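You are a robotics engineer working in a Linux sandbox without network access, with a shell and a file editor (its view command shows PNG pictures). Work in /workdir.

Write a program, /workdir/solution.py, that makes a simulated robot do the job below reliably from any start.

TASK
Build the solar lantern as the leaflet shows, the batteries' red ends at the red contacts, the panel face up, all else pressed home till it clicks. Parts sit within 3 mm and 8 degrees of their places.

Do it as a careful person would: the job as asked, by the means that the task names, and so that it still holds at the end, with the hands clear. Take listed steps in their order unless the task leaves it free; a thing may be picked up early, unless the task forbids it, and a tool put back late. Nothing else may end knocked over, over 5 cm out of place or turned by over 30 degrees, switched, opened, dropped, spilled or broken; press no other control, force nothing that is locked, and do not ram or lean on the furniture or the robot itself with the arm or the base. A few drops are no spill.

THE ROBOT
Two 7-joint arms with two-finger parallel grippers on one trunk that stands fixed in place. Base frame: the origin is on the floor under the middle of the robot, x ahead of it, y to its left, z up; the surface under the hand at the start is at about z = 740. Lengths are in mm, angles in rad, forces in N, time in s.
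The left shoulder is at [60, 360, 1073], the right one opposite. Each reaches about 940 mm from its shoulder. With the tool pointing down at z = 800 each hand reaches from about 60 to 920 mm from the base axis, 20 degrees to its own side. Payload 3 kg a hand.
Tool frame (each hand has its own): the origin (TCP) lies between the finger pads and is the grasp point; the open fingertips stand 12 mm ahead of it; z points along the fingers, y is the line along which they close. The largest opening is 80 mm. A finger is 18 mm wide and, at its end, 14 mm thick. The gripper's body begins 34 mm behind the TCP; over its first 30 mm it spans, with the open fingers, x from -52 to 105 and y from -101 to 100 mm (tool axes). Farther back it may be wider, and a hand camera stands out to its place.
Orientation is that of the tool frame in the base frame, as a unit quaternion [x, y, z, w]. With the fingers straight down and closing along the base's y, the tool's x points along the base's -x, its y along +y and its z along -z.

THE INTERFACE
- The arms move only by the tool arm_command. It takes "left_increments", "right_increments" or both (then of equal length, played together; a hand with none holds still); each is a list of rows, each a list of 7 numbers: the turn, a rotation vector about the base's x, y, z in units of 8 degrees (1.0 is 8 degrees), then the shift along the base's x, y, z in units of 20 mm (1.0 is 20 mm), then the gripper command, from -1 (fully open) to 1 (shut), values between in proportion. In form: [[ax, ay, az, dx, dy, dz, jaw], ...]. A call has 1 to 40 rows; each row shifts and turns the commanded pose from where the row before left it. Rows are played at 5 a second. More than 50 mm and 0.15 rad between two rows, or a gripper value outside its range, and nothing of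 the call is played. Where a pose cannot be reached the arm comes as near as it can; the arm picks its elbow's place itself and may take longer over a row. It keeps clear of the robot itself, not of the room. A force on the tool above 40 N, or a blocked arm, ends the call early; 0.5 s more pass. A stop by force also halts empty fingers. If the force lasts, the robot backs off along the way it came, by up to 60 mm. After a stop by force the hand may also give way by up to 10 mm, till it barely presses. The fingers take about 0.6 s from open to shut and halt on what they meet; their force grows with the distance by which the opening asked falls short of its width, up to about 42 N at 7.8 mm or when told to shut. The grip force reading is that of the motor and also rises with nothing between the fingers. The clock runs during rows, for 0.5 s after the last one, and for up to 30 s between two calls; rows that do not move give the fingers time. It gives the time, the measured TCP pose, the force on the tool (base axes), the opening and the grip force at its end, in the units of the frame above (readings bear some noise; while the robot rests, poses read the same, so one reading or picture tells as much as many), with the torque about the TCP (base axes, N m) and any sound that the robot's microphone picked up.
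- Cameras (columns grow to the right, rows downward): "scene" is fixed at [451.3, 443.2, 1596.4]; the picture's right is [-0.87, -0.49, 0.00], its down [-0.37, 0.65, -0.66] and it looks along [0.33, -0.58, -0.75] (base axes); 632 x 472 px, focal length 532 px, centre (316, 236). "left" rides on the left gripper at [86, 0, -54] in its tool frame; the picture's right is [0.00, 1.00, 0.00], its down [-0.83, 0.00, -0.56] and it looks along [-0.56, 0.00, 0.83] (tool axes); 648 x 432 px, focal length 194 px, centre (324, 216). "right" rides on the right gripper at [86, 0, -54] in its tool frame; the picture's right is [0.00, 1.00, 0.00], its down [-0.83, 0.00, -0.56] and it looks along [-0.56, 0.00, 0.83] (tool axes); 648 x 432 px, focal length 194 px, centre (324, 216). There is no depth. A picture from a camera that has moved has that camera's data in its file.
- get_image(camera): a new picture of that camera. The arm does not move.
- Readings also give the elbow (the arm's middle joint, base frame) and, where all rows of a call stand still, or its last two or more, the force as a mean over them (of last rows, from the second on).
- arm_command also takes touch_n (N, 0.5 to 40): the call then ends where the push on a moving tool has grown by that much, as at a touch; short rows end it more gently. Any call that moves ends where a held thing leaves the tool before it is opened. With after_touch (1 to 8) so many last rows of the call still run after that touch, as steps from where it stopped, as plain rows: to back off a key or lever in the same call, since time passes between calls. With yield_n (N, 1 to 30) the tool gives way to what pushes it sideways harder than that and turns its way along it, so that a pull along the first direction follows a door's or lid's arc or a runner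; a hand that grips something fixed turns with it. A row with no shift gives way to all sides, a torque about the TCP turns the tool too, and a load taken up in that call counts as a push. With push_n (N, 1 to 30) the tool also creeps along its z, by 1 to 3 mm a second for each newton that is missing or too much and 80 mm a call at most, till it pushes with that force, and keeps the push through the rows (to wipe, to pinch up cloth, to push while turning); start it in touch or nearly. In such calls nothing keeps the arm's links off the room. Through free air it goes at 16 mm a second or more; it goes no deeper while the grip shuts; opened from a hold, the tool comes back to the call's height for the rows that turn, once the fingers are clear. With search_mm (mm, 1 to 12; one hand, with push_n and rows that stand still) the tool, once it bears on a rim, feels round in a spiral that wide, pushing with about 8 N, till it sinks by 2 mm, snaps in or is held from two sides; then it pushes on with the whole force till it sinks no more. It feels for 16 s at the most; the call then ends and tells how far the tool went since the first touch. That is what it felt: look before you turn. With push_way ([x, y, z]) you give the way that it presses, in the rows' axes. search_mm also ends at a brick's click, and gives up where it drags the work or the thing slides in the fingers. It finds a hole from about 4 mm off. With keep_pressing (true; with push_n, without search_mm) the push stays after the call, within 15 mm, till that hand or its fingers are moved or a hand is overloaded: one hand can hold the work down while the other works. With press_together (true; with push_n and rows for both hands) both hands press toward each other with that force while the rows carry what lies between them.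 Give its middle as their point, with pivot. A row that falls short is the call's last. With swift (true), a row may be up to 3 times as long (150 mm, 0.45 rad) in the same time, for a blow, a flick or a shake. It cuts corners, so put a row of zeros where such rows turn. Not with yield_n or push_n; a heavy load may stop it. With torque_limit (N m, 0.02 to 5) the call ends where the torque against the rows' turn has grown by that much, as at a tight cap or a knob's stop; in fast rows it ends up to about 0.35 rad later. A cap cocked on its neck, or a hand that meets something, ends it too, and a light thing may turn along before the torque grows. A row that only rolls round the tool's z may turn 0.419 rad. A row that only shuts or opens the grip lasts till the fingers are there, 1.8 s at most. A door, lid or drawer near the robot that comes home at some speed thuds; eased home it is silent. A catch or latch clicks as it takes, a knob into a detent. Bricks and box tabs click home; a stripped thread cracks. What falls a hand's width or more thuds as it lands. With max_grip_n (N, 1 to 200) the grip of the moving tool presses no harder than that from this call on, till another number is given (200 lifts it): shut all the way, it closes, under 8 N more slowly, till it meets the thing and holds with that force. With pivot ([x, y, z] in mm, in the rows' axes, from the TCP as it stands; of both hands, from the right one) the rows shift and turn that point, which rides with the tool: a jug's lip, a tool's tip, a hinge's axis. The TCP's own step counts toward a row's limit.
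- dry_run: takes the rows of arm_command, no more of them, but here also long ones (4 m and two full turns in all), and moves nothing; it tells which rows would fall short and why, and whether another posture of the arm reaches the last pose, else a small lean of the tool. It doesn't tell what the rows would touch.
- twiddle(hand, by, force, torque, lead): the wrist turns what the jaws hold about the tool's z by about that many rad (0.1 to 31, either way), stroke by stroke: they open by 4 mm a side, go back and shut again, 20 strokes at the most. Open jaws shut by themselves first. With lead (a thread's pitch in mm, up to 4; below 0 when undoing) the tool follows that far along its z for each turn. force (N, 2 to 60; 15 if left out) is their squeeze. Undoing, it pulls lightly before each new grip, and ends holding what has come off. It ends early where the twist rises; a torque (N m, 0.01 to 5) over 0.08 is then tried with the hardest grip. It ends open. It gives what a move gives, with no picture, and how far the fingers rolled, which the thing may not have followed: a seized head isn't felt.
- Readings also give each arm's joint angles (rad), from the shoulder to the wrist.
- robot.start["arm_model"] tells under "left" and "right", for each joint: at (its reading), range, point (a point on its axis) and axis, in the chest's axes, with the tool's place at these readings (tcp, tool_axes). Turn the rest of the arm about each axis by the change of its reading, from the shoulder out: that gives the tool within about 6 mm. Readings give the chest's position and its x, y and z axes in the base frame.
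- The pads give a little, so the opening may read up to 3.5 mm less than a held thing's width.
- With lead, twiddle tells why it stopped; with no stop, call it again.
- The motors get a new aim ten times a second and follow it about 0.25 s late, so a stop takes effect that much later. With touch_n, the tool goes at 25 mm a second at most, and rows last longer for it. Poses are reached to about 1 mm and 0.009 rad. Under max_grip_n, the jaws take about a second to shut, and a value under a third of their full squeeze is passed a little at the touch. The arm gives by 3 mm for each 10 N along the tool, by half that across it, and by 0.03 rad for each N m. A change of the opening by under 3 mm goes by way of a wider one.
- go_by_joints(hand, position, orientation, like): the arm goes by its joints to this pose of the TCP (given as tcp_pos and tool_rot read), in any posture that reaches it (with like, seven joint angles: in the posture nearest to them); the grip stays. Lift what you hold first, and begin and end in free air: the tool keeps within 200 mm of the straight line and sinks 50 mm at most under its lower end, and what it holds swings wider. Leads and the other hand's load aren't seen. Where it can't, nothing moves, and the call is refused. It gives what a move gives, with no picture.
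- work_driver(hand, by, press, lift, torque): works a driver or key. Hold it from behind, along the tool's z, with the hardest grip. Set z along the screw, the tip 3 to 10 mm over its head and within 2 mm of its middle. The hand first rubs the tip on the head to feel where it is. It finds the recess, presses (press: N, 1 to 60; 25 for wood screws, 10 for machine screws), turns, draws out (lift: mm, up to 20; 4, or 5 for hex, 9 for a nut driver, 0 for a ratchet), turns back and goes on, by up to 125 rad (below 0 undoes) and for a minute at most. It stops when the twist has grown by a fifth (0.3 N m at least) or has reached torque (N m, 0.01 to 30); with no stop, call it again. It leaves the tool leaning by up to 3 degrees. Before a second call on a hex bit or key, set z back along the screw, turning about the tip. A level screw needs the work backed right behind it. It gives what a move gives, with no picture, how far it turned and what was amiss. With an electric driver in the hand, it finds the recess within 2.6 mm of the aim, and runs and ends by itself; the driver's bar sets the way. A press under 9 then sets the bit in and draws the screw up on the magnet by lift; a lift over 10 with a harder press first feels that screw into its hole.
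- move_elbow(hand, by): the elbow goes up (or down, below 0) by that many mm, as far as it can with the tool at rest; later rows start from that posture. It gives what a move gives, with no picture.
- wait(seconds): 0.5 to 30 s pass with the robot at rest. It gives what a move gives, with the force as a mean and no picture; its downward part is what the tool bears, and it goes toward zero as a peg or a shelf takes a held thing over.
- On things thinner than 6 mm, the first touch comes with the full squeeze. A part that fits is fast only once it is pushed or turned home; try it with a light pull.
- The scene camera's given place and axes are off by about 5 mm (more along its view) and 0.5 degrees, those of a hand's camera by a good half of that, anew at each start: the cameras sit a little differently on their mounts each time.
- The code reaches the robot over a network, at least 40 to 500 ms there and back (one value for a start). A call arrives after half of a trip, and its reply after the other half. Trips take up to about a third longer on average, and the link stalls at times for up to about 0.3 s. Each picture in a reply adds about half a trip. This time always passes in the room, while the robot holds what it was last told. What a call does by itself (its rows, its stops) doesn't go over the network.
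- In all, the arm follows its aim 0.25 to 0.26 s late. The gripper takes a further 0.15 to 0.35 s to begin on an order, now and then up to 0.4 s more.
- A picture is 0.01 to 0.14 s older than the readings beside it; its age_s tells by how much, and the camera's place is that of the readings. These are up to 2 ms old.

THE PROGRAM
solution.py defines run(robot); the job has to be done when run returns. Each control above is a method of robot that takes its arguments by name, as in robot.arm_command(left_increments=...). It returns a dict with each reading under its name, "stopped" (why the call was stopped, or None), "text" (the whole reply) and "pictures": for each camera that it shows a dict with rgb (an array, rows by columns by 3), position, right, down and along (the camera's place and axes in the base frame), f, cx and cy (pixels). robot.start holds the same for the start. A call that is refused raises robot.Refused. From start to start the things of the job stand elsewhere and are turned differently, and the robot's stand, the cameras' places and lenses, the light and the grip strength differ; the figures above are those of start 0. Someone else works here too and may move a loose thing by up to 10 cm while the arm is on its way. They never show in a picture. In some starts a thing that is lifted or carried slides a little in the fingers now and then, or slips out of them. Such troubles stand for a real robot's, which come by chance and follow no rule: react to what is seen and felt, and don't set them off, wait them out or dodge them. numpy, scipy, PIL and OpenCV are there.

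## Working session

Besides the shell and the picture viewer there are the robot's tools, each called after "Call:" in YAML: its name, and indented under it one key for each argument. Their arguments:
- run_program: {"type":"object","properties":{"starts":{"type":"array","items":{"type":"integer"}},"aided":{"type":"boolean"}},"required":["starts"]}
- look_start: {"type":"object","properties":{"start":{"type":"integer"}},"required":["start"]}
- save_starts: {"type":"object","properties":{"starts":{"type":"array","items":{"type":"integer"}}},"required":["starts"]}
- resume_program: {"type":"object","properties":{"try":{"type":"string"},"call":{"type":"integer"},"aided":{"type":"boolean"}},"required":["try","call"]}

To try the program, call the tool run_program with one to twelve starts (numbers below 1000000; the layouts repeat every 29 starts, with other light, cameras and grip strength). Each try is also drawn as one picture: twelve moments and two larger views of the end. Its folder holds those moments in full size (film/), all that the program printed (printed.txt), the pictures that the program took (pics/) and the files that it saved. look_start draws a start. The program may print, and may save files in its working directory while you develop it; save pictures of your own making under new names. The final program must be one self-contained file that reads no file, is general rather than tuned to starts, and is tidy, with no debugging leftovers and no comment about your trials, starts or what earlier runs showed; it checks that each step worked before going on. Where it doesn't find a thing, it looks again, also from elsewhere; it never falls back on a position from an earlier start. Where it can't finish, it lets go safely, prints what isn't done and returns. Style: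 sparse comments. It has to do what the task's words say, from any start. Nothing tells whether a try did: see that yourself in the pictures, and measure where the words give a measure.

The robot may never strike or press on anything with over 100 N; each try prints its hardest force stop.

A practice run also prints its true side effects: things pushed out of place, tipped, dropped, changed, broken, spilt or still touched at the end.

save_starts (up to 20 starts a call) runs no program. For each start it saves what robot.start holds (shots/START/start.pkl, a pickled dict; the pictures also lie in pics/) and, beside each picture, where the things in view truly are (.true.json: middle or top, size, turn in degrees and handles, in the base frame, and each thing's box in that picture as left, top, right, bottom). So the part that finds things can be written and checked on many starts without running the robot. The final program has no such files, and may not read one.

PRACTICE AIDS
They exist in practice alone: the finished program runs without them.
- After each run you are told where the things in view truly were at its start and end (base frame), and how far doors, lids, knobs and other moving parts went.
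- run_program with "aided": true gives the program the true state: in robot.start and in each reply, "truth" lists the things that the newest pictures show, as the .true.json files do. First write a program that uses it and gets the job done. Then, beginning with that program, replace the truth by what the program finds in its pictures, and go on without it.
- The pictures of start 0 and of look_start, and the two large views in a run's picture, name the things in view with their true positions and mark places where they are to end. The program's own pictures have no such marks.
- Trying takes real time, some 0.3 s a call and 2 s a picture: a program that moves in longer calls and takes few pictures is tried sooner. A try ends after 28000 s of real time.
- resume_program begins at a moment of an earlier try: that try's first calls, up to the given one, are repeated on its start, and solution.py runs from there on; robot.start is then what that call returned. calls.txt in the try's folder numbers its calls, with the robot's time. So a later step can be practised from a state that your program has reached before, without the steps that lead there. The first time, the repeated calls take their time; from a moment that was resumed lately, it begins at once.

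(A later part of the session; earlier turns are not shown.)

```bash
cd /workdir; cat src/c_vision.py src/d_arm.py
```

```text
# ---------------------------------------------------------------- seeing

MOUNT = pose((86, 0, -54), (0, -34.25, 0)) @ spin(90)
LAST_ROW = 358
FLAT = (20, 20, 0.01, 0.01, 0.01, 20)
STILL = np.zeros((1, 3))


def ramp(v, lo, hi):
    return np.clip((v - lo) / (hi - lo), 0, 1)


class Camera:
    """What is learnt of a hand's camera: the error of its mount and the table's tint in it."""

    def __init__(self):
        self.fix, self.offset, self.count, self.tint = np.eye(4), np.zeros(3), 0, None


class Picture:
    def __init__(self, camera, shot, tcp, robot):
        self.camera, self.robot, self.f = camera, robot, shot['f']
        self.centre = np.array([shot['cx'], shot['cy']]) - 0.5
        self.given = pose(shot['position'])
        axes = np.stack([shot['right'], shot['down'], shot['along']], 1)
        self.given[:3, :3] = Rotation.from_matrix(axes).as_matrix()
        camera.count += 1
        camera.offset += (tcp - (self.given @ inv(MOUNT))[:3, 3] - camera.offset) / camera.count
        self.image = cv2.GaussianBlur(shot['rgb'][:LAST_ROW, :, :3].astype(np.float32), (0, 0), 0.6)
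        self.size = np.array(self.image.shape[1::-1])
        self.maps = self.colour_maps()

    @property
    def T(self):
        T = self.given @ self.camera.fix
        T[:3, 3] += self.camera.offset
        return T

    @property
    def eye(self):
        return self.T[:3, 3]

    def project(self, points):
        q = apply(inv(self.T), points)
        return q[..., :2] / np.maximum(q[..., 2:], 1) * self.f + self.centre

    def rays(self, uv):
        return np.c_[(uv - self.centre) / self.f, np.ones(len(uv))] @ self.T[:3, :3].T

    def inside(self, uv, margin=0):
        return ((uv >= margin) & (uv <= self.size - 1 - margin)).all(-1)

    def colour_maps(self):
        """How far each pixel is of each colour, judged against the table's own colour."""
        log = np.log(self.image + 4)
        tone = np.stack([log[..., 0] - log[..., 1], log[..., 2] - log[..., 1]], -1)
        light = log.mean(2)
        x, y = np.mgrid[545:900:6, -520:320:6].reshape(2, -1)
        uv = self.project(np.c_[x, y, 0 * x + TABLE])
        u, v = np.round(uv[self.inside(uv)]).astype(int).T
        if self.camera.tint is None:
            self.camera.tint = np.median(tone[v, u], 0)
        tint, level = self.camera.tint, np.median(light)
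        for _ in range(3):
            wood = np.linalg.norm(tone[v, u] - tint, axis=1) < 0.04
            if wood.sum() > 50:
                tint, level = np.median(tone[v, u][wood], 0), np.median(light[v, u][wood])
        a, b = np.moveaxis(tone - tint, 2, 0)
        maps = np.zeros((ANY + 1,) + a.shape, np.float32)
        maps[GREEN] = ramp(-a, 0.13, 0.28) * ramp(-b, -0.14, -0.04)
        maps[GOLD] = ramp(-b, 0.1, 0.3) * ramp(a, -0.2, -0.05) * ramp(-b - a, -0.1, 0.05)
        maps[RED] = ramp(a, 0.15, 0.4) * (1 - maps[GOLD])
        maps[BLUE] = ramp(b, 0.2, 0.3) * ramp(-a, 0.06, 0.12)
        plain = 1 - maps.max(0)
        maps[DARK] = plain * ramp(level - light, 0.45, 0.8)
        maps[PALE] = plain * ramp(b, 0.035, 0.075) * ramp(light - level, -1.1, -0.7)
        maps[WOOD] = np.clip(1 - maps.sum(0), 0, 1)
        return maps

    def read(self, colours, points):
        uv = self.project(points)
        u, v = np.moveaxis(np.clip(np.round(uv), 0, self.size - 1).astype(int), -1, 0)
        return np.where(self.inside(uv), self.maps[colours, v, u], 0.4)

    def hidden(self, points, others):
        return (self.robot.grown(2) + others.grown(0.7)).cast(self.eye, points)[0] < 0.99


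def likeness(solids, key, pictures, others, shifts=STILL, count=800):
    """How well the colours agree with the solids at each shift, and how much of them is in view."""
    agree, area = np.zeros((ANY + 1, len(shifts))), np.zeros(ANY + 1)
    share = 0
    for pic in pictures:
        eye = pic.eye
        uv = pic.project(solids.grown(5).corners())
        lo, hi = np.maximum(uv.min(0), -250), np.minimum(uv.max(0), pic.size + 250)
        if (hi < np.maximum(lo + 2, 0)).any() or (lo > pic.size).any():
            continue
        step = max(1.0, np.sqrt((hi - lo).prod() / count))
        uv = np.mgrid[lo[0]:hi[0]:step, lo[1]:hi[1]:step].reshape(2, -1).T
        rays = pic.rays(uv)
        outer = solids.grown(5).cast(eye, eye + rays)[0]
        uv, rays, outer = (a[np.isfinite(outer)] for a in (uv, rays, outer))
        depth, colour = solids.cast(eye, eye + rays)
        skin = np.isfinite(depth)
        points = eye + rays * np.where(skin, depth, outer)[:, None]
        seen = pic.inside(uv) & ~pic.hidden(points, others)
        halo = seen & np.isinf(solids.grown(1).cast(eye, points)[0]) & (others.cast(eye, points)[1] != key)
        share = max(share, (seen & skin).sum() / max(skin.sum(), 1))
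        use = seen & skin & (colour != ANY) | halo
        values = pic.read(np.where(skin, colour, key)[use], points[use] + shifts[:, None])
        for c in np.unique(colour[use]):
            agree[c] += values[:, colour[use] == c].sum(1) * step ** 2
            area[c] += (colour[use] == c).sum() * step ** 2
    if not area[1:].any():
        return np.zeros(len(shifts)), 0
    mean = agree / np.maximum(area, 1e-9)[:, None]
    weight = np.sqrt(area[1:])
    return weight @ mean[1:] / weight.sum() * (1 - 0.8 * mean[WOOD]), share


def outline(solids, eye, step):
    """Points and directions along the solids' edges, and along the rods' sides as the eye sees them."""
    points, ways = [], []
    for T, half, is_rod in zip(solids.T, solids.half, solids.rod):
        if is_rod:
            a = np.linspace(0, 2 * np.pi, int(np.clip(2 * np.pi * half[0] / step, 8, 24)), endpoint=False)
            for end in (1, -1) if half[2] > 0.5 else (1,):
                points.append(apply(T, np.c_[np.cos(a), np.sin(a), 0 * a + end] * half))
                ways.append(np.c_[-np.sin(a), np.cos(a), 0 * a] @ T[:3, :3].T)
            o = (eye - T[:3, 3]) @ T[:3, :3]
            a = np.arctan2(o[1], o[0]) + np.array([1, -1]) * np.arccos(min(1, half[0] / (np.hypot(*o[:2]) + 1e-9)))
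            lines = [(2, np.c_[np.cos(a), np.sin(a), 0 * a])]
        else:
            lines = [(k, np.insert(SIGNS, k, 0, axis=1)) for k in range(3)]
        for k, starts in lines:
            along = np.linspace(-1, 1, int(min(2 * half[k] / step + 0.65, 30)) + 2)[1:-1]
            q = (starts[:, None] + along[:, None] * np.eye(3)[k]).reshape(-1, 3)
            points.append(apply(T, q * half))
            ways.append(np.tile(T[:3, k], (len(q), 1)))
    return np.concatenate(points), np.concatenate(ways)


def clear_edges(solids, pic, others):
    """The edge points that the picture should show plainly, their normals in it, and on which side the open air is."""
    eye = pic.eye
    points, ways = outline(solids, eye, 3.5 * np.linalg.norm(solids.T[0, :3, 3] - eye) / pic.f)
    uv = pic.project(points)
    keep = pic.inside(uv, 5) & (solids.grown(-0.04).cast(eye, points)[0] > 0.9995) & ~pic.hidden(points, others)
    points, ways, uv = points[keep], ways[keep], uv[keep]
    normals = unit(pic.project(points + 0.1 * ways) - uv)[:, ::-1] * (1, -1)
    depth = apply(inv(pic.T), points)[:, 2:]
    (t1, c1), (t2, c2), (_, w1), (_, w2) = (
        solids.cast(eye, eye + pic.rays(uv + s * normals) * depth) for s in (0.8, -0.8, 3.5, -3.5))
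    crease = (np.abs(1 / t1 + 1 / t2 - 2) > 0.4 / pic.f) & (w1 == c1) & (w2 == c2) & (c1 != WOOD)
    keep = (c1 != c2) | crease
    return points[keep], uv[keep], normals[keep], (1.0 * np.isinf(t1) - np.isinf(t2))[keep]


def find_edges(pic, uv, normals, radius):
    """The offset along each normal to a strong edge near by, and that edge's strength."""
    s = np.arange(-radius - 1, radius + 1.01, 0.25)
    profile = 0
    for side in (-0.7, 0, 0.7):
        q = uv[:, None] + s[:, None] * normals[:, None] + side * (normals[:, None, ::-1] * (1, -1))
        profile = profile + cv2.remap(pic.image, q.astype(np.float32), None, cv2.INTER_CUBIC) / 3
    slope, s = np.linalg.norm(profile[:, 4:] - profile[:, :-4], axis=2), s[2:-2]
    peak = np.zeros(slope.shape, bool)
    peak[:, 1:-1] = (slope[:, 1:-1] >= slope[:, 2:]) & (slope[:, 1:-1] > slope[:, :-2])
    i = np.clip((slope * peak * np.exp(-0.5 * (s / radius) ** 2)).argmax(1), 1, len(s) - 2)
    k = np.arange(len(uv))
    a, b, c = slope[k, i - 1], slope[k, i], slope[k, i + 1]
    return s[i] + 0.25 * np.clip(0.5 * (a - c) / (a - 2 * b + c - 1e-9), -1, 1), b * peak[k, i]


def fit(things, pictures, others, spread=FLAT, frame=None, camera=None, radii=(4, 2.5, 1.5, 1.5), leeway=1e-3):
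    """Moves the things (and corrects the camera, if given) till their edges match the pictures.

    spread tells how far a thing may shift and turn along the frame's axes and about its origin.
    With leeway it may seem a little fatter or nearer in each picture, so that depth comes from crossing views.
    """
    n = 6 * len(things)
    prior = 1 / np.r_[np.tile(spread, len(things)), (3, 3, 3, 0.6, 0.6, 0.6) if camera else np.full(6, 1e-3),
                      leeway * np.tile((0.5, 0.03), len(pictures))] ** 2
    gone = np.zeros(len(prior))
    if camera:
        gone[n:n + 6] = np.r_[camera.fix[:3, 3], turn_between(np.eye(4), camera.fix)]
    axes = np.eye(3) if frame is None else frame[:3, :3]
    for radius in radii:
        pivots = [t.middle() if frame is None else frame[:3, 3] for t in things]
        rows, offsets = [np.zeros((0, len(prior)))], [np.zeros(0)]
        for (k, thing), (j, pic) in itertools.product(enumerate(things), enumerate(pictures)):
            screens = join(t.solids() for t in things if t is not thing) + others
            points, uv, normals, air = clear_edges(thing.solids(), pic, screens)
            if not len(points):
                continue
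            offset, strength = find_edges(pic, uv, normals, radius)
            q = apply(inv(pic.T), points)
            g = np.c_[normals, -(normals * q[:, :2]).sum(1) / q[:, 2]] * pic.f / q[:, 2:]
            way = g @ pic.T[:3, :3].T
            J = np.zeros((len(q), len(prior)))
            J[:, 6 * k:6 * k + 6] = np.c_[way @ axes, np.radians(np.cross(points - pivots[k], way) @ axes)]
            J[:, n:n + 6] = -np.c_[g, np.radians(np.cross(q, g))]
            J[:, n + 6 + 2 * j:n + 8 + 2 * j] = np.c_[air, way @ (thing.middle() - pic.eye)]
            rows.append(J[strength > 6])
            offsets.append(offset[strength > 6])
        J, offset, step = np.vstack(rows), np.concatenate(offsets), np.zeros(len(prior))
        for scale in (radius, radius / 2, radius / 3, radius / 4, radius / 4):
            weighted = J.T / (1 + ((offset - J @ step) / scale) ** 2)
            step = np.linalg.solve(weighted @ J + np.diag(prior), weighted @ offset - prior * gone)
        gone[:n + 6] += step[:n + 6]
        for thing, pivot, x in zip(things, pivots, step[:n].reshape(-1, 6)):
            thing.put(shifted(turned(thing.T, axes @ x[3:], pivot), axes @ x[:3]))
        if camera:
            camera.fix = camera.fix @ pose(step[n:n + 3], step[n + 3:n + 6])


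def edges_met(solids, pictures, others):
    """The share of the edges that the pictures show where they should be."""
    met = []
    for pic in pictures:
        _, uv, normals, _ = clear_edges(solids, pic, others)
        if len(uv):
            offset, strength = find_edges(pic, uv, normals, 1.5)
            met += list((np.abs(offset) < 0.8) & (strength > 6))
    return sum(met) / max(len(met), 12)


def square(reach, step):
    g = np.arange(-round(reach / step), round(reach / step) + 1) * step
    return np.array([(x, y, 0.0) for x in g for y in g])


def best_near(thing, guesses, pictures, others, shifts, rays=800):
    """The likeness and pose of the best match among the guesses and their shifts."""
    best, solids = (0, guesses[0]), thing.solids(np.eye(4))
    for guess in guesses:
        score, share = likeness(solids.moved(guess), thing.kind.key, pictures, others, shifts, rays)
        score = score * min(1, share / 0.5) - 1e-4 * np.linalg.norm(shifts, axis=1)
        if score.max() > best[0]:
            best = (score.max(), shifted(guess, shifts[score.argmax()]))
    return best


def settle(thing, pictures, others, reach=8, spread=FLAT):
    """Fits a thing that is about where it is thought to be; returns how sure the match is."""
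    yaws = (0, -4, 4, -8, 8) if thing.kind.period or thing.T[2, 2] < 0.5 else (0,)
    guesses = [turned(thing.T, yaw * UP, thing.middle()) for yaw in yaws]
    thing.put(best_near(thing, guesses, pictures, others, square(reach, reach / 5))[1])
    fit([thing], pictures, others, spread)
    score, share = likeness(thing.solids(), thing.kind.key, pictures, others)
    return score[0] * min(1, share / 0.3) * min(1, 0.4 + edges_met(thing.solids(), pictures, others))


def sureness(thing, pictures, others):
    """How well a thing's colours and edges agree with the pictures; each that shows enough of it counts alike."""
    solids = thing.solids()
    scores, shares = zip(*(likeness(solids, thing.kind.key, [pic], others) for pic in pictures))
    scores = [(score[0] + edges_met(solids, [pic], others)) / 2 for score, pic in zip(scores, pictures)]
    return np.average(scores, weights=np.minimum(shares, 0.3) + 1e-6)


def in_fingers(part, holder, pictures, others):
    """Fits a held part, which may have slid or swung between the pads; returns how sure the match is."""
    axes, before, rough = holder[:3, :3], part.T, []
    coarse, fine = (square(*size)[:, (0, 2, 1)] @ axes.T for size in ((14, 14), (7, 1.75)))
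    for swing, slide in itertools.product(np.arange(-30, 31, 3 if part.kind is POST else 7.5), coarse):
        T = shifted(turned(before, swing * axes[:, 1], holder[:3, 3]), slide)
        solids = part.solids(T)
        score = sum(likeness(solids, part.kind.key, [pic], others, fine, 250)[0] for pic in pictures)
        rough.append((score.max(), shifted(T, fine[score.argmax()])))
    best = (-1, before)
    for T in [before] + [T for _, T in sorted(rough, key=lambda r: -r[0])[:5]]:
        part.put(T)
        for _ in range(1 if T is before else 2):
            fit([part], pictures, others, (1.5, 0.7, 1.5, 0.4, 2, 0.4), holder, leeway=1)
        sure = sureness(part, pictures, others) + 0.04 * (T is before)
        if sure > best[0]:
            best = (sure, part.T)
    part.put(best[1])
    return best[0]


def seeds(colour, height, pictures, others, cell=50):
    """Places where unexplained pixels of a colour lie, each with the picture that shows most of them."""
    found = {}
    for pic in pictures:
        v, u = np.nonzero(pic.maps[colour, ::2, ::2] > 0.5)
        rays = pic.rays(2.0 * np.c_[u, v])
        rays = rays[rays[:, 2] < -0.25]
        points = pic.eye + rays * ((height - pic.eye[2]) / rays[:, 2:])
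        points = points[(np.abs(points[:, :2] - (790, -100)) < (270, 520)).all(1)]
        t, behind = others.grown(4).cast(pic.eye, points)
        points = points[(t > 0.95) & (behind != colour) & np.isinf(pic.robot.grown(3).cast(pic.eye, points)[0])]
        cells, counts = np.unique(np.round(points[:, :2] / cell).astype(int), axis=0, return_counts=True)
        for c, count in zip(map(tuple, cells), counts):
            if count >= 3 and count > found.get(c, (0,))[0]:
                found[c] = (count, pic)
    return [(np.array(c) * cell, pic) for c, (_, pic) in found.items()]


def hunt(thing, lies, pictures, others, allowed=None):
    """Looks all over the table for a thing that lies in one of the given ways; returns how sure the find is."""
    rough = []
    for T in lies:
        period = thing.kind.period if T[2, 2] > 0.5 else 360
        solids = thing.solids(T)
        spot = solids.T[solids.colour == thing.kind.hint, :3, 3].mean(0)
        for place, pic in seeds(thing.kind.hint, spot[2], pictures, others):
            guesses = [pose(np.r_[place, spot[2]], yaw * UP) @ shifted(T, -spot) for yaw in range(0, period or 1, 15)]
            rough.append(best_near(thing, guesses, [pic], NOTHING, square(35, 7), 300) + (pic,))
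    best, tried = (0, thing.T), []
    for score, T, pic in sorted(rough, key=lambda r: -r[0]):
        if len(tried) == 6 or score < 0.2:
            break
        if any(np.abs(T - other)[:3].max() < 0.1 for other in tried) or thing.solids(T).gap(others) < -12:
            continue
        tried.append(T)
        thing.put(T)
        settle(thing, [pic], others)
        sure = settle(thing, pictures, others, reach=4)
        if sure > best[0] and thing.solids().gap(others) > -4 and (allowed is None or allowed(thing)):
            best = (sure, thing.T)
    thing.put(best[1])
    return best[0]


def find_leaflet(pictures, others):
    """The leaflet stands at the back and faces the robot; its lower part shows against the table."""
    lower = LEAFLET.solids.T[0] @ pose((0, 0, -90))
    lower = Thing(Kind('', box(PALE, 210, 2, 62).moved(lower), PALE, 360), np.eye(4))
    guesses = [pose((x, y, TABLE), (0, 0, yaw)) for x in (870, 970) for y in (-110, 0, 110) for yaw in range(-126, -53, 6)]
    lower.put(best_near(lower, guesses, pictures, others, square(56, 8))[1])
    return settle(lower, pictures, others, reach=12), Thing(LEAFLET, lower.T)


# ---------------------------------------------------------------- the arms

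SHOULDER = {'left': np.array([60.0, 360, 1073]), 'right': np.array([60.0, -360, 1073])}
MID_TWIST = {'left': -45, 'right': 45}
PARK = {'left': (430, 420, 1010), 'right': (430, -480, 1010)}


def tool(p, yaw=0, lean=0):
    return pose(p, yaw * UP) @ pose(turn=(0, -lean, 0)) @ DOWN


def tilt(T):
    return np.degrees(np.arccos(np.clip(-T[..., 2, 2], -1, 1)))


def heading(T):
    return np.degrees(np.arctan2(-T[..., 1, 0] - T[..., 0, 1], T[..., 1, 1] - T[..., 0, 0]))


def twist(hand, T):
    """The way from the shoulder to the tool, and the wrist's turn from the middle of its range."""
    out = T[..., :3, 3] - SHOULDER[hand]
    middle = np.degrees(np.arctan2(out[..., 1], out[..., 0])) + MID_TWIST[hand]
    return middle, wrap(heading(T) - middle)


def stretch(hand, T):
    """The distance from the shoulder to the wrist."""
    z = T[..., :3, 2]
    v = T[..., :3, 3] - 207 * z - SHOULDER[hand]
    along = (v * z).sum(-1)
    return np.hypot(along, np.linalg.norm(v - along[..., None] * z, axis=-1) - 88)


def strain(hand, T):
    """A cost of holding the tool so; inf where the arm cannot."""
    lean, reach, turn = tilt(T), stretch(hand, T), np.abs(twist(hand, T)[1])
    cost = (lean / 20) ** 2 + lean / 30 + 3 * ramp(reach, 665, 712) ** 2 + 2 * ramp(turn, 100, 150) ** 2
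    return np.where((lean < 56) & (reach < 712) & (turn < 150), cost, np.inf)


def forearm(T, elbow):
    """Roughly the room that an arm takes between its wrist and its elbow."""
    wrist = apply(T, (0, 0, -207))
    return join(box(PALE, 55, 55, 55).moved(pose(wrist + k * (elbow - wrist))) for k in (0, 0.2, 0.4, 0.6))


def between(hand, A, B, step, ease=False):
    """Poses from A to B along a line, with the wrist going the way round that it can."""
    a, b = sum(twist(hand, A)), sum(twist(hand, B))
    if abs(wrap(b - a)) < 20:
        b = a + wrap(b - a)
    start = spin(-a) @ A
    swing = turn_between(start, spin(-b) @ B)
    size = max(distance(A, B) / step, (abs(b - a) + np.linalg.norm(swing)) / 7.4)
    s = np.linspace(0, 1, int(np.ceil(size * (1.55 if ease else 1) + 1e-6)) + 1)[1:]
    poses = []
    for k in (s * s * (3 - 2 * s) if ease else s):
        poses.append(spin(a + k * (b - a)) @ pose(turn=k * swing) @ start)
        poses[-1][:3, 3] = A[:3, 3] + k * (B[:3, 3] - A[:3, 3])
    return poses


class Arm:
    def __init__(self, robot, hand, state):
        self.robot, self.hand, self.state = robot, hand, state
        self.camera, self.aim, self.doubt, self.clicked = Camera(), self.T, 1.0, False
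        self.opening = min(80.0, self.width)
        self.held = self.grasp = None

    @property
    def T(self):
        T = pose(self.state[self.hand + '_tcp_pos'])
        T[:3, :3] = Rotation.from_quat(self.state[self.hand + '_tool_rot']).as_matrix()
        return T

    @property
    def width(self):
        return self.state[self.hand + '_grip_width']

    def solids(self):
        return gripper(self.width).moved(self.T)

    def rows(self, poses):
        steps = [np.r_[turn_between(A, B) / 8, (B - A)[:3, 3] / 20, 1 - self.opening / 40]
                 for A, B in zip([self.aim] + poses, poses)]
        return {self.hand + '_increments': np.array(steps).tolist()}

    def play(self, poses, **options):
        """Goes through the poses; returns why it stopped early, if it did."""
        for i in range(0, len(poses), 40):
            reply = self.robot.arm_command(**self.rows(poses[i:i + 40]), **options)
            self.state.update(reply)
            self.clicked |= any(word in str(reply.get('heard')) for word in ('snap', 'click'))
            self.aim = poses[i:i + 40][-1]
            if reply['stopped'] or 'push_n' in options:
                self.aim, self.doubt = self.T, 3.0
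            if self.held:
                self.held.put(self.T @ inv(self.grasp))
            if reply['stopped']:
                return reply['stopped']
        return None

    def route(self, goals, step, ease=True):
        return [T for A, B in zip([self.aim] + goals, goals) for T in between(self.hand, A, B, step, ease)]

    def reaches(self, goals):
        poses = self.route(goals, 90, ease=False)
        poses = poses[::-int(np.ceil(len(poses) / 40))][::-1]
        return 'fall short' not in self.robot.dry_run(**self.rows(poses))['text']

    def move(self, *goals, step=42):
        """Moves through free air and comes to rest."""
        stopped = self.play(self.route(list(goals), step))
        if self.held and self.lost():
            raise Trouble(f'the {self.held.kind.name} slipped out')
        if stopped:
            raise Trouble(f'the {self.hand} arm was stopped: {stopped}')
        if distance(self.T, self.aim) > 2.5:
            self.play([self.aim] * 2)
            self.doubt += 3.0 * (distance(self.T, self.aim) > 2.5)
        # The arm comes to rest a little beside its aim, at random; the aim is known from the mean.
        gain = self.doubt / (self.doubt + 0.3)
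        self.aim, self.doubt = shifted(self.aim, gain * (self.T - self.aim)[:3, 3]), self.doubt * (1 - gain) + 0.01
        if distance(self.T, goals[-1]) > 25:
            raise Trouble(f'the {self.hand} arm fell short')

    def feel(self, dz, force, step):
        """Goes down by dz, or till it touches; returns whether it did."""
        return bool(self.play(self.route([raised(self.aim, -dz)], step, ease=False), touch_n=force))

    def push(self, force, rows):
        self.play([self.aim] * rows, push_n=force, yield_n=2, push_way=[0, 0, -1])

    def jaws(self, opening, **options):
        self.opening = opening
        return self.play([self.aim], **options)

    def lost(self):
        return self.width < self.held.kind.width - 5 or self.width < 2
```

```bash
cd /workdir; cat src/e_plan.py
```

```text
# ---------------------------------------------------------------- planning

HOVER = 70


def grips(kind):
    """Tool poses in a part's own frame from all round, and a cost for each."""
    turns = range(0, 360, 15 if kind.round_grip else 180 if kind is BATTERY else 90)
    swings = np.array([tool((0, 0, 0), 0, lean) for lean in range(-180, 180, 5)])
    poses = [pose((0, 0, height), yaw * UP) @ swings @ pose((0, 0, -depth))
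             for yaw in turns for height, depth in kind.bites]
    return np.concatenate(poses), np.tile(np.repeat(0.4 * np.arange(len(kind.bites)), len(swings)), len(turns))


def alike(kind, T):
    """All poses in which a part looks as it does in T."""
    return [T @ spin(yaw) for yaw in range(0, 360, kind.period or 15)]


def crowding(T, opening, others, own):
    """A cost of going straight down to a tool pose; inf where the hand would touch something."""
    hand = gripper(opening)
    fingers, palm = (join(part.moved(raised(T, dz)) for dz in (0, 15, 35, HOVER)) for part in (hand[:4], hand[4:]))
    tips = min(fingers.gap(others + own, 8), fingers.lowest() - TABLE)
    rest = min(palm.gap(others, 25), palm.gap(own, 25) + 3, palm.lowest() - TABLE - 3)
    if tips < 0.6 or rest < 5:
        return np.inf
    return 1 / tips + 15 / rest


class Plan:
    def __init__(self, cost, arm, part, grasp, goal):
        self.cost, self.arm, self.part, self.grasp, self.goal = cost, arm, part, grasp, goal
        self.seat = None


def hover(goal, others):
    """How high over its goal a part is clear of all that stands round it."""
    near = others[np.linalg.norm(others.T[:, :2, 3] - goal[:2, 3], axis=1) < 130]
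    return max(50, near.highest() + 24 - goal[2, 3]) if len(near.T) else 50


def plans(arm, part, goals, others):
    """Ways for an arm to bring a part to one of the goals, the best first."""
    kind, hand, goals = part.kind, arm.hand, np.array(goals)
    grasps, costs = grips(kind)
    picks = part.T @ grasps
    costs = costs + strain(hand, picks) + strain(hand, raised(picks, HOVER)) / 4
    keep = np.isfinite(costs) & (np.abs(picks[:, 2, 1]) < 0.2)
    grasps, picks, costs = grasps[keep], picks[keep], costs[keep]
    places = goals[None] @ grasps[:, None]
    costs = (costs[:, None] + strain(hand, places) + strain(hand, raised(places, max(HOVER, hover(goals[0], others)))) / 4
             + np.abs(twist(hand, places)[1] - twist(hand, picks)[1][:, None]) / 300
             + (ramp(picks[:, 0, 0], 0, 1)[:, None] + ramp(places[..., 0, 0], 0, 1)) / 3)
    found, at_pick, at_place = [], {}, {}
    for i, j in zip(*np.unravel_index(np.argsort(costs, axis=None), costs.shape)):
        if np.isinf(costs[i, j]) or len(found) >= 4 and costs[i, j] + 1.4 > found[3].cost:
            break
        if i not in at_pick:
            at_pick[i] = crowding(picks[i], kind.width + kind.wide, others, part.solids())
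        spot = tuple(np.round(places[i, j], 2).ravel() + 0.0)
        if np.isfinite(at_pick[i]) and spot not in at_place:
            at_place[spot] = crowding(places[i, j], kind.width + (2 if kind is BATTERY else kind.narrow + 2), others, part.solids(goals[j]))
        cost = costs[i, j] + at_pick[i] + at_place.get(spot, np.inf)
        if np.isfinite(cost):
            found = sorted(found + [Plan(cost, arm, part, grasps[i], goals[j])], key=lambda plan: plan.cost)
    return found[:4]


def passage(arm, goal, others, floor=0):
    """The lowest clear way to a tool pose: up, across and down."""
    body = gripper(max(arm.width, arm.opening))
    if arm.held:
        body = body + arm.held.solids(inv(arm.grasp))
    start = arm.aim
    lifts = sorted(itertools.product((0, 25, 50, 80, 120, 170), repeat=2), key=lambda pair: 1.2 * pair[0] + pair[1])
    for margin, (up, down) in itertools.product((22, 12, 4), lifts):
        A, B = raised(start, max(up, floor - start[2, 3])), raised(goal, max(down, floor - goal[2, 3]))
        poses = between(arm.hand, A, B, 14)
        if (stretch(arm.hand, np.array(poses)) < 716).all() and all(
                body.moved(T).gap(others, margin) >= margin and body.moved(T).lowest() > TABLE + margin for T in poses):
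            return [A] * int(distance(A, start) > 0) + [B] * int(distance(B, goal) > 0) + [goal]
    return []


def lookouts(hand, part, holder, drop, screens, others):
    """Poses from which a hand's camera sees a held part from the side, now and lower by drop; the best first."""
    low, body, rated = part.middle() - drop * UP, gripper(80), []
    points = outline(part.solids(), part.middle() + 300 * holder[:3, 1], 8)[0]
    grip = gripper(part.kind.width).moved(holder)
    for yaw, away, height, lean in itertools.product(range(-120, 121, 15), (160, 200, 250, 310), (865, 900, 945), (20, 40)):
        T = tool(apply(pose((*low[:2], height), yaw * UP), (-away, 0, 0)), yaw, lean)
        eye = apply(T, MOUNT[:3, 3])
        view = unit(low - eye)
        cost = (strain(hand, T) / 6 + np.linalg.norm(low - eye) / 100 + 4 * (1 - abs(view @ holder[:3, 1]))
                + ramp(view[2], -0.15, 0))
        if np.isfinite(cost) and unit(part.middle() - eye) @ T[:3, 2] > 0.45 and body.moved(T).gap(others, 20) >= 20:
            hidden = [((screens + grip.moved(down)).cast(eye, apply(down, points))[0] < 0.99).mean()
                      for down in (np.eye(4), pose(-drop * UP))]
            rated.append((cost + 3 * sum(hidden), len(rated), T))
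    spread = []
    for _, _, T in sorted(rated):
        if all(distance(T, other) > 55 for other in spread):
            spread.append(T)
    return spread
```

```bash
cd /workdir; cat src/f_job.py
```

```text
# ---------------------------------------------------------------- the job

SURVEY = {'left': (680, 80, 950), 'right': (680, -230, 950)}
LOOKOUTS = [('right', (660, -80, 960), 0), ('left', (680, 200, 960), 20), ('right', (680, -380, 960), -20),
            ('left', (720, 60, 960), -70), ('right', (720, -220, 960), 70), ('left', (560, 40, 1020), -10)]
CRUISE = 925
SURE = 0.5


def lies(kind):
    """The ways in which a thing can lie on the table."""
    ways = [ON_SIDE] if kind is POST else [np.eye(4), ON_SIDE] if kind is SHADE else [np.eye(4)]
    return [raised(T, TABLE - kind.solids.moved(T).lowest()) for T in ways]


def new_thing(kind):
    thing = Thing(kind, raised(np.eye(4), TABLE))
    for part, place in LOADS.get(kind, []):
        Thing(part, thing.T @ place).ride(thing)
    return thing


class Job:
    def __init__(self, robot):
        self.robot, self.state = robot, dict(robot.start)
        self.arms = [Arm(robot, hand, self.state) for hand in HANDS]
        self.things, self.foot = [], None

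    def others(self, *things):
        left_out = [t for thing in things if thing for t in thing.family()]
        return join(t.kind.solids.moved(t.T) for t in self.things if t not in left_out)

    def partner(self, arm):
        return self.arms[arm is self.arms[0]]

    def look(self, arm):
        reply = self.robot.get_image(camera=arm.hand)
        self.state.update(reply)
        robot = arm.solids()[:-2] + self.partner(arm).solids()
        return Picture(arm.camera, reply['pictures'][arm.hand], arm.T[:3, 3], robot)

    def travel(self, arm, goal, floor=0):
        way = passage(arm, goal, self.others(arm.held) + self.partner(arm).solids().grown(10), floor)
        if not way:
            raise Trouble(f'no clear way for the {arm.hand} arm')
        arm.move(*way)

    def park(self, arm):
        goal = tool(PARK[arm.hand])
        if distance(arm.T, goal) > 30:
            self.travel(arm, goal, CRUISE)

    # ---- finding things

    def survey(self):
        """Calibrates each hand's camera on the things in view, then finds them all."""
        pictures, found = [], {}
        kinds = (ROOF, FOOT, FRAME, REST, SHADE, LAMP, HOLDER)
        for arm in self.arms:
            self.park(self.partner(arm))
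            arm.opening, views = 80, []
            for yaw in (-70, -35, 0, 35, 70):
                arm.move(tool(SURVEY[arm.hand], yaw + MID_TWIST[arm.hand] / 4))
                views.append(self.look(arm))
            views = [views[i] for i in (2, 1, 3, 0, 4)]
            self.things = [find_leaflet(views[:1], NOTHING)[1]]
            for kind in kinds:
                thing = new_thing(kind)
                if hunt(thing, [thing.T], views[:1], self.others()) > 0.6:
                    self.things += thing.family()
            marks = [t for t in self.things[1:] if not t.carrier and np.linalg.norm(t.T[:3, 3] - views[0].eye) < 420]
            if len(marks) < 2:
                raise Trouble(f'too little in view of the {arm.hand} camera')
            for n in range(2, 6):
                fit(marks, views[:n], self.others(*marks), camera=arm.camera)
            pictures += views
            found.update((t.kind, t) for t in marks)
        self.things = [find_leaflet(pictures[::2], NOTHING)[1]] + [t for thing in found.values() for t in thing.family()]
        for kind in kinds:
            if kind not in found:
                thing = new_thing(kind)
                self.things += thing.family()
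                self.search(thing, pictures[::2])
        self.foot = next(t for t in self.things if t.kind is FOOT)

    def search(self, thing, pictures):
        """Finds a thing wherever it lies, if need be from other places."""
        before = thing.T
        for view in [None] + LOOKOUTS:
            if view:
                arm = self.arms[HANDS.index(view[0])]
                if self.partner(arm).held:
                    continue
                self.park(self.partner(arm))
                self.travel(arm, tool(*view[1:]), CRUISE)
                pictures = pictures[-2:] + [self.look(arm)]
            if hunt(thing, lies(thing.kind), pictures, self.others(thing)) > SURE:
                thing.ride(None)
                return
        thing.put(before)
        raise Trouble(f'cannot find the {thing.kind.name}')

    def locate(self, thing, pic):
        """Measures a thing that should be in the picture."""
        if thing.carrier:
            self.locate(thing.carrier, pic)
            score, share = likeness(thing.solids(), thing.kind.key, [pic], self.others(thing))
            if score[0] > SURE or share < 0.2:
                return
        before = thing.T
        if settle(thing, [pic], self.others(thing)) < SURE:
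            thing.put(before)
            self.search(thing, [pic])

    def review(self, pic, wanted=None):
        """Checks that things are still where they were; returns how far the most moved one went."""
        before = [t.T for t in self.things]
        for thing in self.things:
            if thing.carrier or thing.kind is LEAFLET or wanted in thing.family() or any(thing is a.held for a in self.arms):
                continue
            T, others = thing.T, self.others(thing)
            score, share = likeness(thing.solids(), thing.kind.key, [pic], others)
            if share > 0.6 and score[0] < 0.5 and np.linalg.norm(T[:3, 3] - pic.eye) < 450:
                if hunt(thing, lies(thing.kind), [pic], others) < max(SURE, score[0] + 0.2) or distance(T, thing.T) > 130:
                    thing.put(T)
        if wanted:
            self.locate(wanted, pic)
        return max(distance(t.T, T) for t, T in zip(self.things, before))

    # ---- choosing

    def loose(self):
        return [t for t in self.things if hasattr(t.kind, 'bites') and t.carrier is not self.foot]

    def ways(self, part, goals, without=None):
        others = self.others(part, without)
        return sorted((p for arm in self.arms for p in plans(arm, part, goals, others)), key=lambda p: p.cost)

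    def free_spots(self, part, near, yaw):
        """Poses on the table with room all round."""
        others, rated = self.others(part), []
        lie = spin(yaw) @ lies(part.kind)[0]
        middle = part.solids(lie).T[:, :3, 3].mean(0) * (1, 1, 0)
        for x, y in itertools.product(range(585, 800, 30), range(-420, 330, 30)):
            T = shifted(lie, (x, y, 0) - middle)
            room = part.solids(T).gap(others, 90)
            if room > 22:
                rated.append((np.hypot(x - near[0], y - near[1]) - 3 * room, x, y, T))
        return [r[-1] for r in sorted(rated, key=lambda r: r[:3])]

    def relays(self, part, goals):
        """Ways to set a part down where it can be taken afresh, with the cost of both legs."""
        found, T = [], part.T
        for turn in (0, 45, -45):
            for spot in self.free_spots(part, (620, goals[0][1, 3]), heading(goals[0] @ DOWN) + turn)[:16:2]:
                first = self.ways(part, alike(part.kind, spot))[:1]
                part.T = spot
                second = self.ways(part, goals)[:1] if first else []
                part.T = T
                if second:
                    first[0].cost += second[0].cost + 3
                    found += first
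        return found

    def clearings(self, part, goals):
        """Ways to move a loose neighbour that is in the hand's way."""
        found = []
        for other in self.loose():
            if other.carrier or other is part or min(distance(other.T, part.T), distance(other.T, goals[0])) > 200:
                continue
            then = self.ways(part, goals, other)[:1] or self.ways(part, [raised(part.T, 60)], other)[:1]
            if not then or self.ways(part, [raised(part.T, 60)]) and not self.ways(part, goals, other):
                continue
            spots = [T for T in self.free_spots(other, other.T[:2, 3], heading(other.T @ DOWN))
                     if min(distance(T, part.T), distance(T, goals[0])) > 170]
            for first in self.ways(other, [G for T in spots[:6] for G in alike(other.kind, T)])[:1] if spots else []:
                first.cost += then[0].cost + 5
                found.append(first)
        return found

    def choose(self, kind, seat):
        """The next move towards filling a seat."""
        goals = alike(kind, self.foot.T @ seat)
        parts = [t for t in self.loose() if t.kind is kind]
        direct = [plan for part in parts for plan in self.ways(part, goals)]
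        options = list(direct)
        for plan in direct:
            plan.seat = inv(self.foot.T) @ plan.goal
        if min((plan.cost for plan in direct), default=np.inf) > 12:
            options += [plan for part in parts for plan in self.relays(part, goals) + self.clearings(part, goals)]
        for plan in sorted(options, key=lambda plan: plan.cost)[:10]:
            pick, place = plan.part.T @ plan.grasp, plan.goal @ plan.grasp
            self.park(self.partner(plan.arm))
            if plan.arm.reaches([raised(plan.arm.aim, 1), raised(pick, HOVER), pick, raised(place, HOVER), place]):
                return plan
        raise Trouble(f'no way to bring the {kind.name} to its place')

    # ---- handling

    def approach(self, kind, seat):
        """Brings a hand over the part to be moved next, and sees that it is still there."""
        for _ in range(6):
            plan = self.choose(kind, seat)
            arm, part = plan.arm, plan.part
            arm.opening = part.kind.width + part.kind.wide
            pick = part.T @ plan.grasp
            self.travel(arm, raised(pick, max(HOVER, CRUISE - 25 - pick[2, 3])), CRUISE - 25)
            if self.review(self.look(arm), part) > 6 or distance(arm.T, raised(pick, arm.T[2, 3] - pick[2, 3])) > 10:
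                continue
            arm.move(raised(part.T @ plan.grasp, 38), step=25)
            before = part.T
            self.locate(part, self.look(arm))
            if distance(before, part.T) < 6 and distance(arm.T, part.T @ plan.grasp) < 50:
                return plan
        raise Trouble(f'the {kind.name} does not stay put')

    def take(self, plan):
        arm, part = plan.arm, plan.part
        pick = part.T @ plan.grasp
        arm.move(raised(pick, 30), step=10)
        if arm.feel(27, 4, 4):
            raise Trouble(f'the fingers met something over the {part.kind.name}')
        arm.move(pick, step=1.5)
        for _ in range(3):
            if abs(arm.T[2, 3] - pick[2, 3]) < 0.8:
                break
            arm.move(raised(pick, 1.5), pick, step=1.5)
        arm.jaws(0)
        if abs(arm.width - part.kind.width + 1) > 3:
            raise Trouble(f'the grip on the {part.kind.name} is {arm.width} mm wide')
        part.ride(None)
        arm.held, arm.grasp = part, plan.grasp @ pose((inv(pick) @ arm.T)[:3, 3] * (1, 0, 1))
        arm.move(raised(arm.aim, 30), step=10)

    def target(self, plan):
        return plan.goal if plan.seat is None else self.foot.T @ plan.seat

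    def carry(self, plan):
        """Takes the held part to well over its goal, and sees that nothing there has moved."""
        arm, part = plan.arm, plan.part
        for _ in range(4):
            goal = self.target(plan)
            self.travel(arm, raised(goal, hover(goal, self.others(part))) @ arm.grasp)
            if self.review(self.look(arm), None if plan.seat is None else self.foot) < 8:
                return
        raise Trouble('things do not stay put')

    def watch(self, plan):
        """Brings the other hand to where its camera sees the held part from the side; returns the arms that see it."""
        arm, part, helper = plan.arm, plan.part, self.partner(plan.arm)
        drop = part.T[2, 3] - self.target(plan)[2, 3] - part.kind.entry
        hands = join(arm.solids().moved(pose(-dz * UP)).grown(15) for dz in (0, drop / 2, drop + 15))
        others = self.others() + hands + forearm(arm.T, np.array(self.state[arm.hand + '_elbow']))
        helper.opening = 80
        for T in lookouts(helper.hand, part, arm.T, drop, self.others(part), others)[:12]:
            way = passage(helper, T, others)
            if way and helper.reaches(way):
                helper.move(*way)
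                return [arm, helper]
        return [arm]

    def view_lantern(self, arms):
        """Pictures of the lantern, each camera tied to it so that its errors drop out."""
        foot, before = self.foot, self.foot.T
        pictures = [self.look(arm) for arm in arms]
        if settle(foot, pictures, self.others(foot)) < SURE:
            foot.put(before)
            raise Trouble('the lantern is not where it was')
        for pic in pictures:
            T = foot.T
            fit([foot], [pic], self.others(foot), (1, 1, 0.5, 0.01, 0.01, 0.3), radii=(2, 1.5))
            pic.given = T @ inv(foot.T) @ pic.given
            foot.put(T)
        return pictures

    def measure(self, plan, arms):
        """Sees how the part sits in the fingers."""
        arm, part = plan.arm, plan.part
        pictures = [self.look(a) for a in arms] if plan.seat is None else self.view_lantern(arms)
        if in_fingers(part, arm.T, pictures, self.others(part)) < SURE:
            raise Trouble(f'cannot see the {part.kind.name} in the fingers')
        arm.grasp = inv(part.T) @ arm.T

    def insert(self, plan, arms):
        """Brings the held part into its seat and presses on it."""
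        arm, part, kind = plan.arm, plan.part, plan.part.kind
        for nudge in (0, 0, 1.5, -1.5):
            arm.move(raised(self.target(plan), kind.entry + 9) @ arm.grasp, step=18)
            self.measure(plan, arms)
            start = raised(self.target(plan), kind.entry + 4) @ arm.grasp
            arm.move(shifted(start, nudge * start[:3, 0] * (1, 1, 0)), step=3)
            arm.clicked = False
            arm.feel(kind.entry + 10, 3, 1.4)
            if kind.press:
                arm.push(kind.press, 8)
                if not arm.clicked and part.T[2, 3] - self.target(plan)[2, 3] < kind.entry - 3:
                    arm.push(kind.press + 8, 10)
                arm.push(1, 7)
            if arm.clicked or part.T[2, 3] - self.target(plan)[2, 3] < kind.entry / 2:
                return
            arm.move(raised(arm.aim, 10), step=5)
        raise Trouble(f'the {kind.name} does not go in')

    def let_go(self, arm):
        part, arm.held = arm.held, None
        arm.jaws(min(80, part.kind.width + part.kind.narrow))
        arm.move(raised(arm.aim, HOVER), step=16)

    def thumb(self, plan):
        """Presses on a part with the fingertips."""
        arm, part = plan.arm, plan.part
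        opening, along = part.kind.thumb
        top = np.r_[apply(part.T, (along, 0, 0))[:2], part.solids().highest()]
        T = arm.aim @ pose((0, 0, 12))
        arm.jaws(opening)
        arm.move(shifted(arm.aim, top + 10 * UP - T[:3, 3]), step=16)
        arm.feel(20, 3, 1.4)
        arm.push(part.kind.press + 8, 12)
        arm.push(1, 7)
        arm.move(raised(arm.aim, HOVER), step=16)

    def confirm(self, plan, arms):
        """Whether the part that was let go is seen in its seat."""
        part = plan.part
        pictures = self.view_lantern(arms)
        part.put(self.target(plan))
        fit([part], pictures, self.others(part), (2, 2, 2, 3, 3, 3), radii=(5, 3, 2, 1.5), leeway=1)
        return sureness(part, pictures, self.others(part)) > SURE and part.misfit(self.target(plan)) < 3

    def deliver(self, plan):
        """Takes the held part to its goal; returns whether that filled a seat."""
        arm, part = plan.arm, plan.part
        self.carry(plan)
        arms = self.watch(plan)
        self.measure(plan, arms)
        if plan.seat is None:
            arm.move(raised(plan.goal, 8) @ arm.grasp, step=12)
            arm.feel(14, 2.5, 1.2)
            part.put(plan.goal)
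            self.let_go(arm)
            return False
        self.insert(plan, arms)
        self.let_go(arm)
        seated = self.confirm(plan, arms)
        if part.kind.press and not arm.clicked:
            self.thumb(plan)
            seated = self.confirm(plan, arms)
        if not seated and not arm.clicked:
            raise Trouble(f'the {part.kind.name} is not in its seat')
        part.put(self.target(plan))
        part.ride(self.foot)
        return True

    def recover(self, plan):
        """Gets the hand clear after a mishap, and finds what it has dropped."""
        arm, part = plan.arm, plan.part
        dropped = arm.held and arm.lost()
        if dropped:
            arm.held = None
        if not arm.held:
            arm.jaws(max(arm.width, part.kind.width + part.kind.narrow))
        arm.move(raised(arm.aim, max(20, CRUISE - arm.aim[2, 3])), step=16)
        if dropped:
            arm.jaws(80)
            self.search(part, [self.look(arm)])

    def fill(self, kind, seat):
        plan = None
        for _ in range(8):
            try:
                if not (plan and plan.arm.held):
                    plan = self.approach(kind, seat)
                    self.take(plan)
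                if self.deliver(plan):
                    return
            except Trouble as trouble:
                print(f'{trouble}; trying again')
                if plan:
                    self.recover(plan)
        raise Trouble(f'the {kind.name} is not in place')


def run(robot):
    job = Job(robot)
    job.survey()
    for kind, seat in STEPS:
        job.fill(kind, seat)
    for arm in job.arms:
        job.park(arm)
```

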